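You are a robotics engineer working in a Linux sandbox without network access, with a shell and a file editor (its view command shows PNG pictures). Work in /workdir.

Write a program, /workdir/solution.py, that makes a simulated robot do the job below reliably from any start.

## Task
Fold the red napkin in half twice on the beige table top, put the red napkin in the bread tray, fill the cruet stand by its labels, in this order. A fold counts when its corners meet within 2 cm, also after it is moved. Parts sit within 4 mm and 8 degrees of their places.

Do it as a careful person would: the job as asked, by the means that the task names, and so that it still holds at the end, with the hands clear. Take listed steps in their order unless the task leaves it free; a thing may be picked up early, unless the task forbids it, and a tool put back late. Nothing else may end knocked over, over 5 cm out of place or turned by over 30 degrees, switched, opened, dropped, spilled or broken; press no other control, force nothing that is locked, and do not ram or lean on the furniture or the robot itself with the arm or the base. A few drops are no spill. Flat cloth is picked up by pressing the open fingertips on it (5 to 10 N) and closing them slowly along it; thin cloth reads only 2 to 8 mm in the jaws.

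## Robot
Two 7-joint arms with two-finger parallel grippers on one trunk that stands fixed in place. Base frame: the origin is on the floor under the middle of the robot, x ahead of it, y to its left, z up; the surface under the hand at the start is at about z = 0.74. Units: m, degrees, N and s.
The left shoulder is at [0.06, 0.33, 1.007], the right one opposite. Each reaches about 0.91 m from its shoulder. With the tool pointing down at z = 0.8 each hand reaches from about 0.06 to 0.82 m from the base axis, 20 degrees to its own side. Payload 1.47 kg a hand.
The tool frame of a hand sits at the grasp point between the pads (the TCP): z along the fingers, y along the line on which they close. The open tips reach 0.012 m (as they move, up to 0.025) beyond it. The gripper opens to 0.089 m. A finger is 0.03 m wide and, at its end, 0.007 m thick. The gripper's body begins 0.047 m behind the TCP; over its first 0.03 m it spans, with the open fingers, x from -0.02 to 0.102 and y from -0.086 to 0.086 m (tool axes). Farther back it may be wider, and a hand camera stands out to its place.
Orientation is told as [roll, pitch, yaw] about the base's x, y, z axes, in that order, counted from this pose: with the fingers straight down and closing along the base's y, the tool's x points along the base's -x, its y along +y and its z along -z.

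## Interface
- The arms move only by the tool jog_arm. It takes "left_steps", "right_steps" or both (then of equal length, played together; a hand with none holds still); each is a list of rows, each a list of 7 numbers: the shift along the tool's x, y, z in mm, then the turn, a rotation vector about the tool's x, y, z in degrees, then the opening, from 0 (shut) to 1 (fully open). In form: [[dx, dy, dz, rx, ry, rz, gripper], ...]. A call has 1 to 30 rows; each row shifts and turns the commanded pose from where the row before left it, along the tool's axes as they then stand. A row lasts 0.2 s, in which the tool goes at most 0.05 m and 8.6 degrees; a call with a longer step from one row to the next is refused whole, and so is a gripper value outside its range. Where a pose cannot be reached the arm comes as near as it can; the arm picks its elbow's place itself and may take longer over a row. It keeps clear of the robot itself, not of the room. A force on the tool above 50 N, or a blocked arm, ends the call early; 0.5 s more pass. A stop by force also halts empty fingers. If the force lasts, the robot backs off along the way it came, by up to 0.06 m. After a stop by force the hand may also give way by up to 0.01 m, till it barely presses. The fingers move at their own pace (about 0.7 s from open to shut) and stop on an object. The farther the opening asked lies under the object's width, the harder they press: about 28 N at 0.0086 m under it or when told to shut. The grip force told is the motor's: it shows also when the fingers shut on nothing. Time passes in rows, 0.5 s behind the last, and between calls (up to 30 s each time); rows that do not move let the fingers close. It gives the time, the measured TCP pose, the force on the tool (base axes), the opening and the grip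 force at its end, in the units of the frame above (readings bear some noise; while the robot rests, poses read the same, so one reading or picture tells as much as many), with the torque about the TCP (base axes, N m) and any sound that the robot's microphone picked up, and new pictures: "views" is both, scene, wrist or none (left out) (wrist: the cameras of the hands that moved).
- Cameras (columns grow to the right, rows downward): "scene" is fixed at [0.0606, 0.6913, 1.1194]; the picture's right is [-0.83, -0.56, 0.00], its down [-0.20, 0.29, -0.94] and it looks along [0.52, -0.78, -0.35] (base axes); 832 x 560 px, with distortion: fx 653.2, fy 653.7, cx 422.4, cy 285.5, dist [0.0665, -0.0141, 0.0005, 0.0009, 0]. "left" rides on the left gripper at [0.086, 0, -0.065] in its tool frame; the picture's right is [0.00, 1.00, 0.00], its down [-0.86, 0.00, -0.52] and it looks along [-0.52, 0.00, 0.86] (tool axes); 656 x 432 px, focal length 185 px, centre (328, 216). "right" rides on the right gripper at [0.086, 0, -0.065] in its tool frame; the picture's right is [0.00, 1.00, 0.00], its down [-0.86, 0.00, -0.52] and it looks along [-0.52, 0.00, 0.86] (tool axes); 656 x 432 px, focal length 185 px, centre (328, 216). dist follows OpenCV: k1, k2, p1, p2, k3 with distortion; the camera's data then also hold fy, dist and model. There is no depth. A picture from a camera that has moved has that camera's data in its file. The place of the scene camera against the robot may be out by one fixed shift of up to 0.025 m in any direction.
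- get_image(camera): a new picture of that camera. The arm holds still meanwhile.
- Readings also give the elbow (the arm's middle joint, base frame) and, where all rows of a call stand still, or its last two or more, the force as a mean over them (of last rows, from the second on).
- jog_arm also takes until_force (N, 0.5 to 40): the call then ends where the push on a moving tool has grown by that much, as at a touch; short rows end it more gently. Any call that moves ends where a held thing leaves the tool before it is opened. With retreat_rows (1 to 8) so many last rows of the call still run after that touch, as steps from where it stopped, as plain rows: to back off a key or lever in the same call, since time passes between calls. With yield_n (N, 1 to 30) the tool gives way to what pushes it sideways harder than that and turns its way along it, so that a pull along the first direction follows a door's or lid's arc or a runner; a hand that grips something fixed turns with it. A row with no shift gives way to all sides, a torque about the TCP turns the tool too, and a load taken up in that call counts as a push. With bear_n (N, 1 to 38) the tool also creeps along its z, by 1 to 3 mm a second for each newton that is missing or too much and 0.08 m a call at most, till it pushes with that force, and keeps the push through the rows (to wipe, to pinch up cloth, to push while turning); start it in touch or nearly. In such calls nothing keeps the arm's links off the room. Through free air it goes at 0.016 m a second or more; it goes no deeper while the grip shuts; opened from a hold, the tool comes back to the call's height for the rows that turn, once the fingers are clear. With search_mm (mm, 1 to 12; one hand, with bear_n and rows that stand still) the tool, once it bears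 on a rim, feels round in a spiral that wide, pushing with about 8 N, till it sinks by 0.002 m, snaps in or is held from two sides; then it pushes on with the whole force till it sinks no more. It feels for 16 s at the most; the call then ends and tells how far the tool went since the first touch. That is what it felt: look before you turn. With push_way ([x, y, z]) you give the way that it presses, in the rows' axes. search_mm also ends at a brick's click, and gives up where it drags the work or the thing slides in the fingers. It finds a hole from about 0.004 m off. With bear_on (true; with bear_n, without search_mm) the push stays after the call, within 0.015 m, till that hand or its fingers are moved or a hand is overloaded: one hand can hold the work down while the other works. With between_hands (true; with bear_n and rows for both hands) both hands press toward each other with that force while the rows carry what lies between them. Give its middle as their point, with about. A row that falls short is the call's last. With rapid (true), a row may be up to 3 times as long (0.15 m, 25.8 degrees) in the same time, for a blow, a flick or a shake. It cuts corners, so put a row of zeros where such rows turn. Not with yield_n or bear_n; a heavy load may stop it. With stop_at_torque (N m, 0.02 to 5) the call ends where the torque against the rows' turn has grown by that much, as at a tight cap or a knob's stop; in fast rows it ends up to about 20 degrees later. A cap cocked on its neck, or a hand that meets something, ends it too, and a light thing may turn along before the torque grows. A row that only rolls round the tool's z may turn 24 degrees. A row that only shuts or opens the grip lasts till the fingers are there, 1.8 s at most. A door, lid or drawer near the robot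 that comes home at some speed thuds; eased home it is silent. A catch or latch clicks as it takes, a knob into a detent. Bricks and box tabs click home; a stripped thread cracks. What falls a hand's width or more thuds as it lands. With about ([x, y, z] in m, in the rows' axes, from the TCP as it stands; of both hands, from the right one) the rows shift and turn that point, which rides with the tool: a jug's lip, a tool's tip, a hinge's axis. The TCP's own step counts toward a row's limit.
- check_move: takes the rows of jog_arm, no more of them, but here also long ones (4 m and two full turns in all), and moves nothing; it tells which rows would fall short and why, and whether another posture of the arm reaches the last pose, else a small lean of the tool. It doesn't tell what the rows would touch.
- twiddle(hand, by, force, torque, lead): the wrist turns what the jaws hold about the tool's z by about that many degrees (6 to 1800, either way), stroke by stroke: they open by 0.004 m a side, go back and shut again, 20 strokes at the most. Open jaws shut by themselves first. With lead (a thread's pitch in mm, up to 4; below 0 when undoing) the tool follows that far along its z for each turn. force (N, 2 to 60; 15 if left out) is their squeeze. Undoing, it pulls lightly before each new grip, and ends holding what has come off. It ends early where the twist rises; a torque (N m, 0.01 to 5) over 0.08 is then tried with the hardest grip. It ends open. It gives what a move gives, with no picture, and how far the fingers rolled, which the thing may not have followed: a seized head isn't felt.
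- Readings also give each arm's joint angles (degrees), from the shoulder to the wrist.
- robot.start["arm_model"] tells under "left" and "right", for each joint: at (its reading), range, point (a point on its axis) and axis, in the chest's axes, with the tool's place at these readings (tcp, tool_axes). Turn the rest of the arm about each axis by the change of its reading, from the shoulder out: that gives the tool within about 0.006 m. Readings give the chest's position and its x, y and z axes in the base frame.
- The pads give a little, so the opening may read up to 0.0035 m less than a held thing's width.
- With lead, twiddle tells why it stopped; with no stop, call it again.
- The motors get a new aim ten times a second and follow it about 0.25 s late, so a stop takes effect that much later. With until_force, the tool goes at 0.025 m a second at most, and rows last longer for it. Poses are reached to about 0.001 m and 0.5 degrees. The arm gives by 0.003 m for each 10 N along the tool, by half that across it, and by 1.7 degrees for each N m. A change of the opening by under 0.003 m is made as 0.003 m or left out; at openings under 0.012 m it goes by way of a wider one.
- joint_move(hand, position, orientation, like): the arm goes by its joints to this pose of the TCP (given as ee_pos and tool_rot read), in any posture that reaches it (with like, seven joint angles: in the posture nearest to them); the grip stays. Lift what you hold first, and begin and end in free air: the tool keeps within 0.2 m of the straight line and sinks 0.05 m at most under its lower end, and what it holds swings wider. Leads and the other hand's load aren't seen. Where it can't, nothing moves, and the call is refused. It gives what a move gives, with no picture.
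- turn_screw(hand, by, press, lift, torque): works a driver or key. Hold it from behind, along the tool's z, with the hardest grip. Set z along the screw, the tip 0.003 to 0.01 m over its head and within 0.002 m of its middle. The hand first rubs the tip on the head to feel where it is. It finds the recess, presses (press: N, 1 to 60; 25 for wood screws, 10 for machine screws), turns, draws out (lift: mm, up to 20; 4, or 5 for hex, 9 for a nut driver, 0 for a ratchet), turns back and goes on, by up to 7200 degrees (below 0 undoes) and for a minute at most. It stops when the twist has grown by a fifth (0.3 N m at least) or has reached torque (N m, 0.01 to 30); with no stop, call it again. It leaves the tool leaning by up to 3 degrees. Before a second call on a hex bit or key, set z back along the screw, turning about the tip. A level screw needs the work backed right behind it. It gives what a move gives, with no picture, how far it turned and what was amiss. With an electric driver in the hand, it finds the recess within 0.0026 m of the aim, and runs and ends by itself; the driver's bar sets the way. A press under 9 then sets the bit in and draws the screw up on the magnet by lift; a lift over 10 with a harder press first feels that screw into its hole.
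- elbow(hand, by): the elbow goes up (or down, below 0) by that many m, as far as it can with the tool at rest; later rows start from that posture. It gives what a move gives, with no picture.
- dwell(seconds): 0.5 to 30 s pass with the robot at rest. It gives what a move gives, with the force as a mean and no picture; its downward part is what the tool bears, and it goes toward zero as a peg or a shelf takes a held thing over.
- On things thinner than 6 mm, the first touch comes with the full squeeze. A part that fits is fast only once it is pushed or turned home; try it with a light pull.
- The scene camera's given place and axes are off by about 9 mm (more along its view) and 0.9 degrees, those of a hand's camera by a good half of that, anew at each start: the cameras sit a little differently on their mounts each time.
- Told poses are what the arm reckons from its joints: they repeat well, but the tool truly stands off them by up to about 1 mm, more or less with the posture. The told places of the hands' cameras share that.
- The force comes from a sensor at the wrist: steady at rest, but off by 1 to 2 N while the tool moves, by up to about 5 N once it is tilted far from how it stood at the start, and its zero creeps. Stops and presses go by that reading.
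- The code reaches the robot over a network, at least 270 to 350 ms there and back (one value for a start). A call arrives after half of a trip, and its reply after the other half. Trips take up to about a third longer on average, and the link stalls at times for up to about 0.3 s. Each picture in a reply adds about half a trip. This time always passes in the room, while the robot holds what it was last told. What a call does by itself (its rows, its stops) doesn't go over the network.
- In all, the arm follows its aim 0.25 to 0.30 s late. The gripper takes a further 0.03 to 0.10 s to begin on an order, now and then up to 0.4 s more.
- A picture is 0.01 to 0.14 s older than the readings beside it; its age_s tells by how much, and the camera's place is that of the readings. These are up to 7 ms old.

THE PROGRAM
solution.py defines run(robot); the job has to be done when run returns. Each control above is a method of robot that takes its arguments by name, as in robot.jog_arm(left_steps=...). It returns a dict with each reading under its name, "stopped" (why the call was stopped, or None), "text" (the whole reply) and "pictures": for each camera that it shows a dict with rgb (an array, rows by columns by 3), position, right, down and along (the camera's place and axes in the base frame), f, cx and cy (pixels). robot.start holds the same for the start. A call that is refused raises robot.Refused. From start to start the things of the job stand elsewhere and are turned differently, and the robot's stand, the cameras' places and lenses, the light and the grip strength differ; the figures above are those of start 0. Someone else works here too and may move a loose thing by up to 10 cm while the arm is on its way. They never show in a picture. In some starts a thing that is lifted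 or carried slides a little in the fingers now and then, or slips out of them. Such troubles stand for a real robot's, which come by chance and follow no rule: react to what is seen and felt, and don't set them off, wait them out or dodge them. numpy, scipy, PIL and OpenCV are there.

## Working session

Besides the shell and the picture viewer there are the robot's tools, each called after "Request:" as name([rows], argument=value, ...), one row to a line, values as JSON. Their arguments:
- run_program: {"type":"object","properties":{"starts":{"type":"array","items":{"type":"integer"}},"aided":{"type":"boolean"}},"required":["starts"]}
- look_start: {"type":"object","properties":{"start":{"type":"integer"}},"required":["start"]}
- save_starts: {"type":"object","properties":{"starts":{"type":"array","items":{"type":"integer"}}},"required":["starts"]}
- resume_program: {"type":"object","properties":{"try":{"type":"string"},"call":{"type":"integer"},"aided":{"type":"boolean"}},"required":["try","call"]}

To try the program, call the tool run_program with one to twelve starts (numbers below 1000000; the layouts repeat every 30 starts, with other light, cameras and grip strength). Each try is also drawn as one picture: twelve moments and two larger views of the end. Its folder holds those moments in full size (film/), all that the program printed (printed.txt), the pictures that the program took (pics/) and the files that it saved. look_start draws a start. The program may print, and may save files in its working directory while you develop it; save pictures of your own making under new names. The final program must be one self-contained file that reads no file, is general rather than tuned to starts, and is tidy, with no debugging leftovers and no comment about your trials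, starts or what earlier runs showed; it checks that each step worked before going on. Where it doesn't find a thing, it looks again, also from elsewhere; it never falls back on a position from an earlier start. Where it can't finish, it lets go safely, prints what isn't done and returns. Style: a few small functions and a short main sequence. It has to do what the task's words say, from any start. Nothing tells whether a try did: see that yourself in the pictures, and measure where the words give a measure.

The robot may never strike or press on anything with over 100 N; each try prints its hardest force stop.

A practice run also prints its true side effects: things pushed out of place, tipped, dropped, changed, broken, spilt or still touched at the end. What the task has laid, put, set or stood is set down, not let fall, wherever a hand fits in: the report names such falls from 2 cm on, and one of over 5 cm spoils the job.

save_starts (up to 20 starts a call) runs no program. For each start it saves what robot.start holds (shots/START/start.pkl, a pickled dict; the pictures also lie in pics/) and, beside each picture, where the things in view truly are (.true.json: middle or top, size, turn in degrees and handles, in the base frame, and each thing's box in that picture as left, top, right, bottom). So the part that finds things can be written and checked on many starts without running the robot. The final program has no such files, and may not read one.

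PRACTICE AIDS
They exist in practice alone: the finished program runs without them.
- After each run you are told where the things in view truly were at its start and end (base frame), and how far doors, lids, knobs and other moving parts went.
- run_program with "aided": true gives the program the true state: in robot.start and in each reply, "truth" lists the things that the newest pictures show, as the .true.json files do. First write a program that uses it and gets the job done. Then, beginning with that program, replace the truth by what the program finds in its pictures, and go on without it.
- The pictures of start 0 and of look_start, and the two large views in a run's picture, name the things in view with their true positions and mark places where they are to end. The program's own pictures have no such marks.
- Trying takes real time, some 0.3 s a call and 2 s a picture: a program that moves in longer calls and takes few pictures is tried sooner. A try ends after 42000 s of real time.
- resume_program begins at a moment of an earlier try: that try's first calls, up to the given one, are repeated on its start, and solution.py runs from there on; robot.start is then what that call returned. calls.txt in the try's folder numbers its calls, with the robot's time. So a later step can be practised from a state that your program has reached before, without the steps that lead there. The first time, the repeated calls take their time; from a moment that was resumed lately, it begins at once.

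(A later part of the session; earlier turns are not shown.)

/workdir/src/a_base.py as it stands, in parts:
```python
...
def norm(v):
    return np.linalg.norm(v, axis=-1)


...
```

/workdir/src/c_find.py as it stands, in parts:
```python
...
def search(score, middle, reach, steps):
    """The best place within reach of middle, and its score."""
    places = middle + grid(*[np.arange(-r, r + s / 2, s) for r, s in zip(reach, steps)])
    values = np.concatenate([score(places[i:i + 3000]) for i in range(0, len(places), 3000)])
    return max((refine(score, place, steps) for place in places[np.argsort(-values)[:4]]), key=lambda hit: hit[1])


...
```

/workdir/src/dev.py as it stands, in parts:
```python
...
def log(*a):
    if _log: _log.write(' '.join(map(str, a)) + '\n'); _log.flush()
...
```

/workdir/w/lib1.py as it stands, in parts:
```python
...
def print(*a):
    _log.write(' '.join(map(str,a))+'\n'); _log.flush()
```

View /workdir/w/a.jpg

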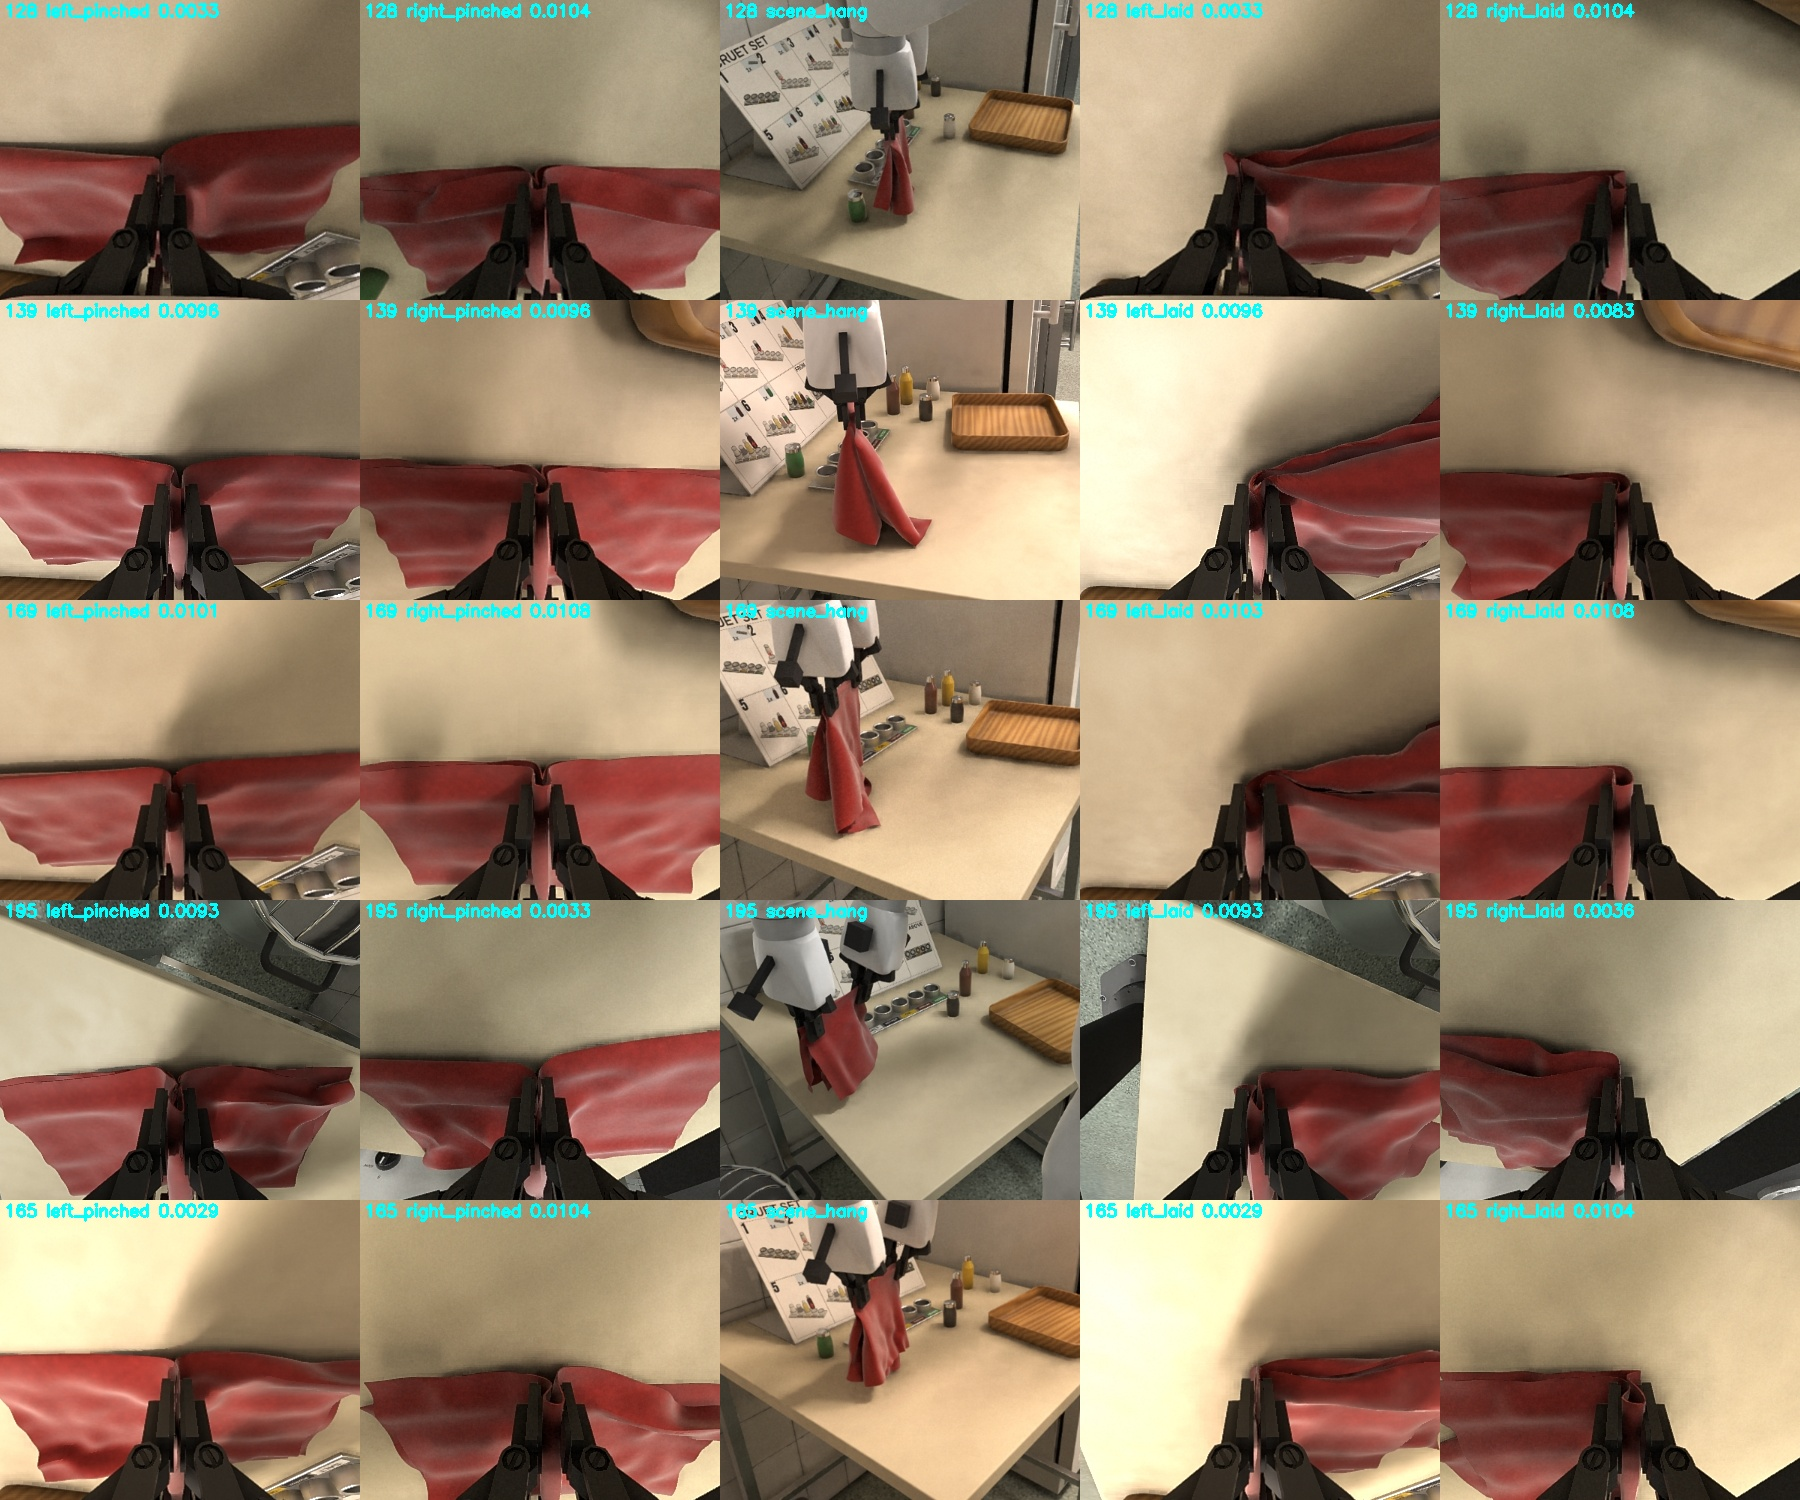

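```bash
cd /workdir; cat > w/r3.py <<'E'
import re,glob,sys,numpy as np
np.set_printoptions(precision=1,suppress=True,linewidth=200)
num=lambda s:[float(x) for x in re.findall(r'-?\d+\.?\d*(?:e-?\d+)?',s)]
for pat in sys.argv[1:]:
  for run in sorted(glob.glob('/workdir/runs/'+pat)):
    P={};W={};last=None;st=0
    for l in open(run+'/log.txt'):
        m=re.search(r' (\w+) (left|right) \[([^\]]*)\]',l)
        if m: P[m[2]]=np.array(num(m[3])); W[m[2]]=float(l.split()[-1])
        elif 'NAP' in l:
            c=np.array(num(l[l.index('[['):l.index(']]')])).reshape(4,3); tag=l.split()[1]
            d=np.sort([np.linalg.norm(a-b) for i,a in enumerate(c) for b in c[:i]])
            if tag=='pinched' and last is not None:
                u=P['left'][:2]-P['right'][:2]; u/=np.linalg.norm(u); a=np.array([u[1],-u[0]])
                h=min(P,key=lambda h:np.linalg.norm(P[h][:2]-last[:,:2].mean(0))); o=np.argsort(last[:,:2]@a+0*last[:,2]); o=np.r_[o[:2][np.argsort(last[o[:2],2])],o[2:][np.argsort(last[o[2:],2])]]
                x=1e3*(last[o,:2]-P[h][:2])@a; y=1e3*(last[o,:2]-P[h][:2])@u*(1 if h=='left' else -1)
                print(run[-12:],h,'w',W[h],W['left' if h=='right' else 'right'],'along(lo,hi,lo,hi)',x,'mid lo/hi',np.array([x[0]+x[2],x[1]+x[3]])/2,'out',y,'after',np.sort(1e3*(c[:,:2]-P[h][:2])@a))
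            last=c if tag[0]=='[' and d[1]<.07 and d[2]>.2 else None
E
python3 w/r3.py '026*' '01[5-8]*'
```

```text
026_start128 right w 0.0104 0.0033 along(lo,hi,lo,hi) [-164.3 -169.2  154.1  154.4] mid lo/hi [-5.1 -7.4] out [ 5.9 -3.6 20.2  8.5] after [-148.2 -146.   133.5  137.7]
026_start139 right w 0.0096 0.0096 along(lo,hi,lo,hi) [-172.4 -168.9  155.9  163.1] mid lo/hi [-8.2 -2.9] out [15.4  9.3 15.7  5.6] after [-158.3 -151.5  138.3  139.7]
026_start158 left w 0.0026 0.0033 along(lo,hi,lo,hi) [-135.1 -152.9  168.2  157. ] mid lo/hi [16.5  2. ] out [ 28.2  -4.3   1.5 -26.5] after [-131.8 -128.8  132.8  139.5]
026_start165 right w 0.0101 0.0025 along(lo,hi,lo,hi) [-170.  -165.2  157.6  162.5] mid lo/hi [-6.2 -1.3] out [-7.5 10.5 14.5  4.6] after [-148.1 -144.2  140.3  149.3]
026_start165 right w 0.0104 0.0029 along(lo,hi,lo,hi) [-148.7 -145.   145.8  154.9] mid lo/hi [-1.5  4.9] out [-13.2   4.5   9.8  -4.8] after [-133.1 -130.7  128.1  138.2]
026_start169 right w 0.0108 0.0101 along(lo,hi,lo,hi) [-168.3 -173.4  153.5  161.7] mid lo/hi [-7.4 -5.9] out [20.7 23.  15.4 16.4] after [-152.4 -147.8  144.   145.7]
026_start195 left w 0.0027 0.0024 along(lo,hi,lo,hi) [-168.3 -162.5  162.1  162.8] mid lo/hi [-3.1  0.2] out [26.1 21.6 20.5  6.2] after [-142.1 -136.3  131.7  134.8]
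026_start195 left w 0.0093 0.0033 along(lo,hi,lo,hi) [-147.8 -141.9  139.2  137.6] mid lo/hi [-4.3 -2.2] out [18.3 14.  18.9  8.9] after [-143.9 -133.8  120.3  124. ]
018_start109 right w 0.0104 0.0029 along(lo,hi,lo,hi) [-174.9 -156.6  160.3  166. ] mid lo/hi [-7.3  4.7] out [18.  14.3 20.5  1.1] after [-151.  -133.2  137.3  144.9]
/018_start79 right w 0.0028 0.0037 along(lo,hi,lo,hi) [-172.4 -158.2  166.   158.1] mid lo/hi [-3.2 -0. ] out [24.7 22.5 15.3 22.7] after [-151.5 -142.1  143.1  151. ]
/018_start98 left w 0.0036 0.0027 along(lo,hi,lo,hi) [-172.7 -160.6  150.4  154.6] mid lo/hi [-11.1  -3. ] out [ 9.  -0.8 -0.1 28.8] after [-138.8 -123.6  125.2  133. ]
```

```bash
cd /workdir; ls; wc -l src/*.py; ls w | head -80
```

```text
mk.sh
pics
runs
shots
solution.py
src
start0
w
  145 src/a_base.py
  180 src/b_rig.py
  117 src/c_find.py
   57 src/d_cruets.py
   73 src/dev.py
   88 src/e_napkin.py
  331 src/f_cloth.py
  991 total
a.jpg
a.png
b.jpg
c1.py
cal.py
cl.py
dv.py
e1.py
e2.py
e3.py
e4.py
edges.pkl
f1.py
f2.py
f3.py
f4.py
f_cloth_drape.py
f_cloth_mid.py
f_cloth_old.py
k1.py
k2.py
k3.py
k4.py
k5.py
kin0.py
lay.py
lg.sh
lib0.py
lib1.py
n1.py
n2.py
n3.py
n4.py
n5.py
n6.py
n7.log
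n7.py
n8.py
outlines.pkl
q1.py
q2.py
r1.py
r2.py
r3.py
s1.py
sc0.jpg
sc15.jpg
sheet.py
show.sh
state_105.pkl
state_109.pkl
state_128.pkl
state_135.pkl
state_139.pkl
state_15.pkl
state_158.pkl
state_165.pkl
state_169.pkl
state_19.pkl
state_195.pkl
state_2.pkl
state_38.pkl
state_45.pkl
state_49.pkl
state_68.pkl
state_75.pkl
state_79.pkl
state_8.pkl
state_98.pkl
sum.py
t1.py
t2.py
v1.py
v2.py
v3.py
view.py
x1.py
x2.py
x3.py
x4.py
```

```bash
cd /workdir; cat src/a_base.py src/b_rig.py
```

```text
"""Fold the napkin in half twice, lay it in the bread tray, then fill the cruet stand.

Lengths are in metres and angles in degrees, in the base frame. A hand's pose is
(x, y, z, spin, lean_x, lean_y): spin is the bearing of the camera side of the hand, and
lean is how far the fingers point towards +x and +y instead of straight down.
"""
import itertools

import cv2
import numpy as np
from scipy.ndimage import gaussian_filter1d, map_coordinates, minimum_filter1d
from scipy.optimize import least_squares, linear_sum_assignment
from scipy.spatial.transform import Rotation

HANDS = ("left", "right")
TABLE_Z = 0.74
OPEN = 0.0887
DOWN = np.diag([-1.0, 1.0, -1.0])


class Failed(Exception):
    """A step could not be finished."""


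# ---------------------------------------------------------------- geometry

def vec(*parts):
    return np.hstack(parts).astype(float)


def norm(v):
    return np.linalg.norm(v, axis=-1)


def unit(v):
    return v / np.maximum(norm(v), 1e-9)[..., None]


def heading(angle):
    return np.stack([np.cos(np.radians(angle)), np.sin(np.radians(angle))], -1)


def bearing(v):
    return np.degrees(np.arctan2(v[..., 1], v[..., 0]))


def wrap(angle, middle=0, period=360):
    return (angle - middle + period / 2) % period + middle - period / 2


def grid(*ranges):
    return np.stack(np.meshgrid(*ranges, indexing="ij"), -1).reshape(-1, len(ranges))


def turned(rotvec):
    return Rotation.from_rotvec(rotvec, degrees=True).as_matrix()


def tool_axes(pose):
    """The tool's x, y and z as columns, for one pose or many."""
    spin, lean_x, lean_y = np.moveaxis(pose[..., 3:6], -1, 0)
    return (turned(np.stack([lean_y, -lean_x, 0 * spin], -1))
            @ turned(np.stack([0 * spin, 0 * spin, spin + 180], -1)) @ DOWN)


def box(centre, half, rotvec=(0, 0, 0), rounding=0.0):
    return vec(centre), vec(half), turned(rotvec), rounding


def distance_to(points, boxes):
    """Signed distance from each point to the nearest box."""
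    nearest = np.full(points.shape[:-1], 1.0)
    for centre, half, axes, rounding in boxes:
        out = np.abs((points - centre) @ axes) - half
        nearest = np.minimum(nearest, norm(np.maximum(out, 0)) + np.minimum(out.max(-1), 0) - rounding)
    return nearest


# ---------------------------------------------------------------- kinematics

class Arm:
    """Kinematics and bulk of one arm; every method works on many postures at once."""

    def __init__(self, start, hand):
        model, chest = start["arm_model"][hand], vec(start["chest position"])
        self.sign = 1 if hand == "left" else -1
        self.points, self.axes = np.array(model["point"]) + chest, unit(np.array(model["axis"]))
        self.tcp, self.tool = model["tcp"] + chest, np.array(model["tool_axes"]).T
        self.zero, self.limits = vec(model["at"]), np.array(model["range"]) + [6, -6]
        self.shoulder = self.points[0]

    def forward(self, joints):
        """TCP, tool axes, and the point and axis of each joint."""
        rot, shift = np.tile(np.eye(3), (len(joints), 1, 1)), np.zeros((len(joints), 3))
        points, axes = [], []
        for point, axis, angle in zip(self.points, self.axes, (joints - self.zero).T):
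            points.append(rot @ point + shift)
            axes.append(rot @ axis)
            rot = rot @ turned(np.outer(angle, axis))
            shift = points[-1] - rot @ point
        return rot @ self.tcp + shift, rot @ self.tool, np.stack(points, 1), np.stack(axes, 1)

    def inverse(self, poses, swing):
        """Joint angles with the third one held at swing, and whether they reach the poses."""
        outward, goal = bearing(poses[:, :2] - self.shoulder[:2]), tool_axes(poses)
        joints = np.tile(vec(0, 15, 0, 95, 0, 60, 0), (len(poses), 1))
        joints[:, 2] = swing
        joints[:, 0] = -self.sign * outward - 0.7 * joints[:, 2]
        joints[:, 6] = self.sign * (poses[:, 3] - outward)
        for _ in range(25):
            tcp, tool, points, axes = self.forward(joints)
            error = np.c_[poses[:, :3] - tcp, 0.3 * Rotation.from_matrix(goal @ tool.mT).as_rotvec()]
            slopes = np.concatenate([np.cross(axes, tcp[:, None] - points), 0.3 * axes], 2)
            slopes[:, 2] = 0
            step = np.degrees(slopes @ np.linalg.solve(slopes.mT @ slopes + 2e-4 * np.eye(6), error[..., None]))[..., 0]
            joints = np.clip(joints + step / np.maximum(1, norm(step) / 30)[:, None], *self.limits.T)
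        return joints, (norm(error) < 0.001) & (joints[:, 3] > 30) & (joints[:, 5] > 8)

    def clearance(self, joints, opening, boxes):
        """Least distance from the arm and its hand to the boxes; the arm counts with a margin."""
        tcp, tool, points, axes = self.forward(joints)
        elbow, wrist = points[:, 3], points[:, 5]
        knee = wrist - axes[:, 4] * ((wrist - elbow) * axes[:, 4]).sum(1, keepdims=True)
        spine = np.stack([elbow, knee, 0.7 * knee + 0.3 * wrist, 0.4 * knee + 0.6 * wrist, wrist], 1)
        links = np.concatenate([spine, spine - 0.08 * axes[:, [3, 3, 3, 5, 5]], points[:, 6:]], 1)
        hand, radii = hand_balls(tcp, tool, opening)
        return np.minimum((distance_to(links, boxes) - 0.066).min(1), (distance_to(hand, boxes) - radii).min(1))


def hand_balls(tcp, tool, opening):
    """Centres and radii of balls that cover a hand with its camera."""
    finger = [(x, side * (opening / 2 + y), z, r) for x in (-0.011, 0.011) for side in (-1, 1)
              for y, z, r in ((0.004, 0.02, 0.005), (0.004, 0.005, 0.005), (0.018, -0.018, 0.011),
                              (0.025, -0.035, 0.012), (0.03, -0.052, 0.012))]
    body = [(0, y, z, 0.04) for y in (-0.022, 0.022) for z in (-0.105, -0.14)]
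    balls = np.array(finger + body + [(0.086, 0, -0.07, 0.03), (0.06, 0, -0.11, 0.02)])
    return tcp[..., None, :] + balls[:, :3] @ tool.mT, balls[:, 3]


def furniture(table):
    """Keep-out zones round the table's middle: the cabinet, its handle, the mixer and the leaflet."""
    middle = vec(table, TABLE_Z)
    return [box(middle + (0.25, -0.895, 0), (0.5, 0.5, 2)), box(middle + (-0.28, -0.92, 0), (0.04, 0.5, 0.52)),
            box(middle + (-0.1, 0.75, 0), (0.25, 0.3, 0.2)),
            box(middle + (0.235, 0.035, 0.124), (0.17, 0.285, 0.01), (0, -54, 0))]


# ---------------------------------------------------------------- cameras

class View:
    """One picture of a hand's camera, whose place is put right by shift (picture axes)."""

    def __init__(self, picture, shift=(0, 0, 0)):
        self.rgb = picture["rgb"].astype(np.float32)
        self.axes = np.c_[picture["right"], picture["down"], picture["along"]]
        self.position = picture["position"] + self.axes @ shift
        self.focal, self.middle = picture["f"], vec(picture["cx"], picture["cy"])
        self.clear = np.ones(self.rgb.shape[:2], np.float32)
        self.tones = np.log(self.rgb + 20)
        smooth = cv2.GaussianBlur(self.tones, (0, 0), 0.6)
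        down, right = np.gradient(smooth, axis=(0, 1))
        self.slopes = np.stack([(right * right).sum(2), (right * down).sum(2), (down * down).sum(2)], -1)

    def hide_fingers(self, tcp, tool, width):
        """Mark the pixels that the fingers, and anything between them, may cover."""
        tip, half = 0.012 if width > 0.085 else 0.026, width / 2
        finger = np.array([(0.017, 0, 0), (0.017, 0.011, 0), (0.017, 0.014, -0.025), (0.02, 0.04, -0.036),
                           (0.02, 0.05, -0.055), (-0.017, 0, -0.055), (-0.017, -0.001, 0)]) + (0, half, tip)
        shapes = [self.project(tcp + finger * (1, side, 1) @ tool.T).astype(np.int32) for side in (-1, 1)]
        for shape in shapes if width > 0.045 else [np.concatenate(shapes)]:
            cv2.fillConvexPoly(self.clear, cv2.convexHull(shape), 0)
        self.clear[shapes[0][3, 1]:] = 0
        return self

    def project(self, points):
        rays = (points - self.position) @ self.axes
        return self.middle + self.focal * rays[..., :2] / np.maximum(rays[..., 2:], 1e-3)

    def sample(self, image, points):
        """An image derived from the picture, read at these points; 0 outside it."""
        pixels = self.project(points).astype(np.float32).reshape(-1, 1, 2)
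        parts = [cv2.remap(image, pixels[i:i + 30000], None, cv2.INTER_LINEAR) for i in range(0, len(pixels), 30000)]
        return np.concatenate(parts).reshape(points.shape[:-1] + image.shape[2:])

    def sees(self, points):
        return self.sample(self.clear, points) > 0.99


# Stretches of an open finger's outline as its camera sees it (tool axes, mm).
FINGER_OUTLINE = np.array([[(15, 50.2, 10.1), (15, 48, 10.1)], [(10, 44.5, 10), (-10, 44.5, 10)],
                           [(-15, 44.9, 7), (-15, 44.9, -16)], [(15, 53.1, -18), (15, 52.7, -6)],
                           [(15, 52.1, 2), (15, 52, 9)]]) / 1000


def calibrate(pictures, tcp, tool):
    """The camera's shift on its mount, from where its open fingers show in the pictures."""
    view = View(pictures[-1])
    bright = np.max([p["rgb"].mean(2) for p in pictures], 0)
    lines = tcp + np.stack([FINGER_OUTLINE, FINGER_OUTLINE[:, ::-1] * (1, -1, 1)]).reshape(-1, 2, 3) @ tool.T
    points = np.linspace(lines[:, 0], lines[:, 1], 5, axis=1).reshape(-1, 3)
    along = unit(view.project(lines[:, 1]) - view.project(lines[:, 0])).repeat(5, 0)
    outward = np.c_[-along[:, 1], along[:, 0]]

    def pixels(shift):
        return view.project(points - (shift @ view.axes.T)[..., None, :])

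    def shade(where):
        return map_coordinates(bright, [where[..., 1], where[..., 0]], order=1) + 10

    shifts = grid(*[np.arange(-0.021, 0.022, 0.0015)] * 3)
    contrast = np.log(shade(pixels(shifts) + 1.5 * outward) / shade(pixels(shifts) - 1.5 * outward))
    shift, steps = shifts[contrast.sum(1).argmax()], np.linspace(-3, 3, 25)
    for _ in range(3):
        rise = np.maximum(np.diff(shade(pixels(shift)[:, None] + steps[:, None] * outward[:, None])), 0) ** 2 + 1e-6
        edge = pixels(shift) + outward * (rise @ (steps[1:] + steps[:-1]) / 2 / rise.sum(1))[:, None]
        shift = least_squares(lambda mm: ((pixels(mm / 1000) - edge) * outward).sum(1), shift * 1000,
                              loss="soft_l1", f_scale=0.4).x / 1000
    return shift


# ---------------------------------------------------------------- motion

class Rig:
    """The robot, its latest readings and what is known about its cameras."""

    def __init__(self, robot):
        self.robot, self.reading = robot, robot.start
        self.arms = {hand: Arm(robot.start, hand) for hand in HANDS}
        self.opening = dict.fromkeys(HANDS, OPEN)
        self.shifts = dict.fromkeys(HANDS, np.zeros(3))

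    def call(self, control, **arguments):
        self.reading = getattr(self.robot, control)(**arguments)
        return self.reading["stopped"]

    def joints(self, hand):
        return vec(self.reading[hand + "_joint angles"])

    def width(self, hand):
        return self.reading[hand + "_grip_width"]

    def tool(self, hand):
        return Rotation.from_euler("xyz", self.reading[hand + "_tool_rot"], degrees=True).as_matrix() @ DOWN

    def pose(self, hand):
        tcp, tool = vec(self.reading[hand + "_ee_pos"]), self.tool(hand)
        lean = np.degrees(np.arccos(min(1, -tool[2, 2]))) * unit(tool[:2, 2])
        spin = bearing(turned([-lean[1], lean[0], 0]) @ tool[:, 0])
        arm = self.arms[hand]
        return vec(tcp, wrap(spin, bearing(tcp - arm.shoulder) + arm.sign * self.joints(hand)[6]), lean)

    def picture(self, hand):
        return self.robot.get_image(camera=hand)["pictures"][hand]

    def look(self, hand):
        view = View(self.picture(hand), self.shifts[hand])
        return view.hide_fingers(self.pose(hand)[:3], self.tool(hand), self.width(hand))

    def move(self, ways, step=0.04, **options):
        """Take each hand along straight lines through its waypoints; returns why it stopped early, if it did.

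        A waypoint may give: to (the pose or its first part), by (a shift), z, spin, lean, opening, rows.
        """
        ways = {hand: way if isinstance(way, list) else [way] for hand, way in ways.items()}
        paths = {hand: [vec(self.pose(hand), self.opening[hand])] for hand in ways}
        for points in itertools.zip_longest(*ways.values(), fillvalue={}):
            goals = [waypoint(path[-1], point) for path, point in zip(paths.values(), points)]
            spans = [goal - path[-1] for path, goal in zip(paths.values(), goals)]
            count = max([p.get("rows", 1) for p in points] + [norm(s[:3]) / step for s in spans]
                        + [(abs(s[3]) + norm(s[4:6])) / 8 for s in spans])
            for path, goal in zip(paths.values(), goals):
                path.extend(np.linspace(path[-1], goal, int(np.ceil(count)) + 1)[1:])
        rows = {hand: as_rows(np.array(path)) for hand, path in paths.items()}
        for first in range(0, len(next(iter(rows.values()))), 30):
            part = {hand: rows[hand][first:first + 30] for hand in rows}
            stopped = self.call("jog_arm", **{hand + "_steps": part[hand] for hand in part}, **options)
            self.opening.update({hand: part[hand][-1][6] * OPEN for hand in part})
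            if stopped:
                return stopped
            slack = 0.03 if "bear_n" in options else 0.012
            if any(norm(self.pose(hand)[:3] - paths[hand][first + len(part[hand])][:3]) > slack for hand in part):
                log('SHORT', [(h, self.pose(h), paths[h][-1]) for h in part])
                return "fell short"
        return None

    def swing_to(self, hand, joints):
        """Go to a posture by the joints."""
        tcp, tool = self.arms[hand].forward(joints[None])[:2]
        angles = Rotation.from_matrix(tool[0] @ DOWN).as_euler("xyz", degrees=True)
        return self.call("joint_move", hand=hand, position=tcp[0].tolist(), orientation=angles.tolist(),
                         like=joints.tolist())

    def travel(self, hand, pose, boxes=()):
        """Go to a pose through free air, with the elbow as square as the boxes allow."""
        swings = vec(0, -20, -40)
        joints, reached = self.arms[hand].inverse(np.tile(pose, (3, 1)), swings)
        room = np.minimum(self.arms[hand].clearance(joints, OPEN, boxes), 0.03) + 1e-4 * swings
        return self.swing_to(hand, joints[np.where(reached, room, -1).argmax()])

    def rest(self, hand):
        """Bring a raised hand to its resting place, out of the other one's way; the right arm folds up first."""
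        if hand == "left":
            postures = self.arms[hand].inverse(vec(0.28, 0.42, 1.1, 20, 0, 0)[None], 0)[0]
        else:
            postures = [vec(base, -45, 0, 90, 0, 135, 90) for base in (min(self.joints(hand)[0], 30), 30)]
        for joints in postures:
            if np.abs(joints - self.joints(hand)).max() > 3:
                self.swing_to(hand, joints)


def waypoint(state, point):
    """The pose and opening that a waypoint asks for, starting from state."""
    state = state.copy()
    for key, first in (("to", 0), ("z", 2), ("spin", 3), ("lean", 4), ("opening", 6)):
        if key in point:
            state[first:first + np.size(point[key])] = point[key]
    state[:3] += point.get("by", 0)
    return state


def as_rows(path):
    tools = tool_axes(path)
    shifts = (np.diff(path[:, :3], axis=0)[:, None] @ tools[:-1])[:, 0]
    turns = Rotation.from_matrix(tools[:-1].mT @ tools[1:]).as_rotvec(degrees=True)
    return np.c_[1000 * shifts, turns, np.clip(path[1:, 6] / OPEN, 0, 1)].tolist()
```

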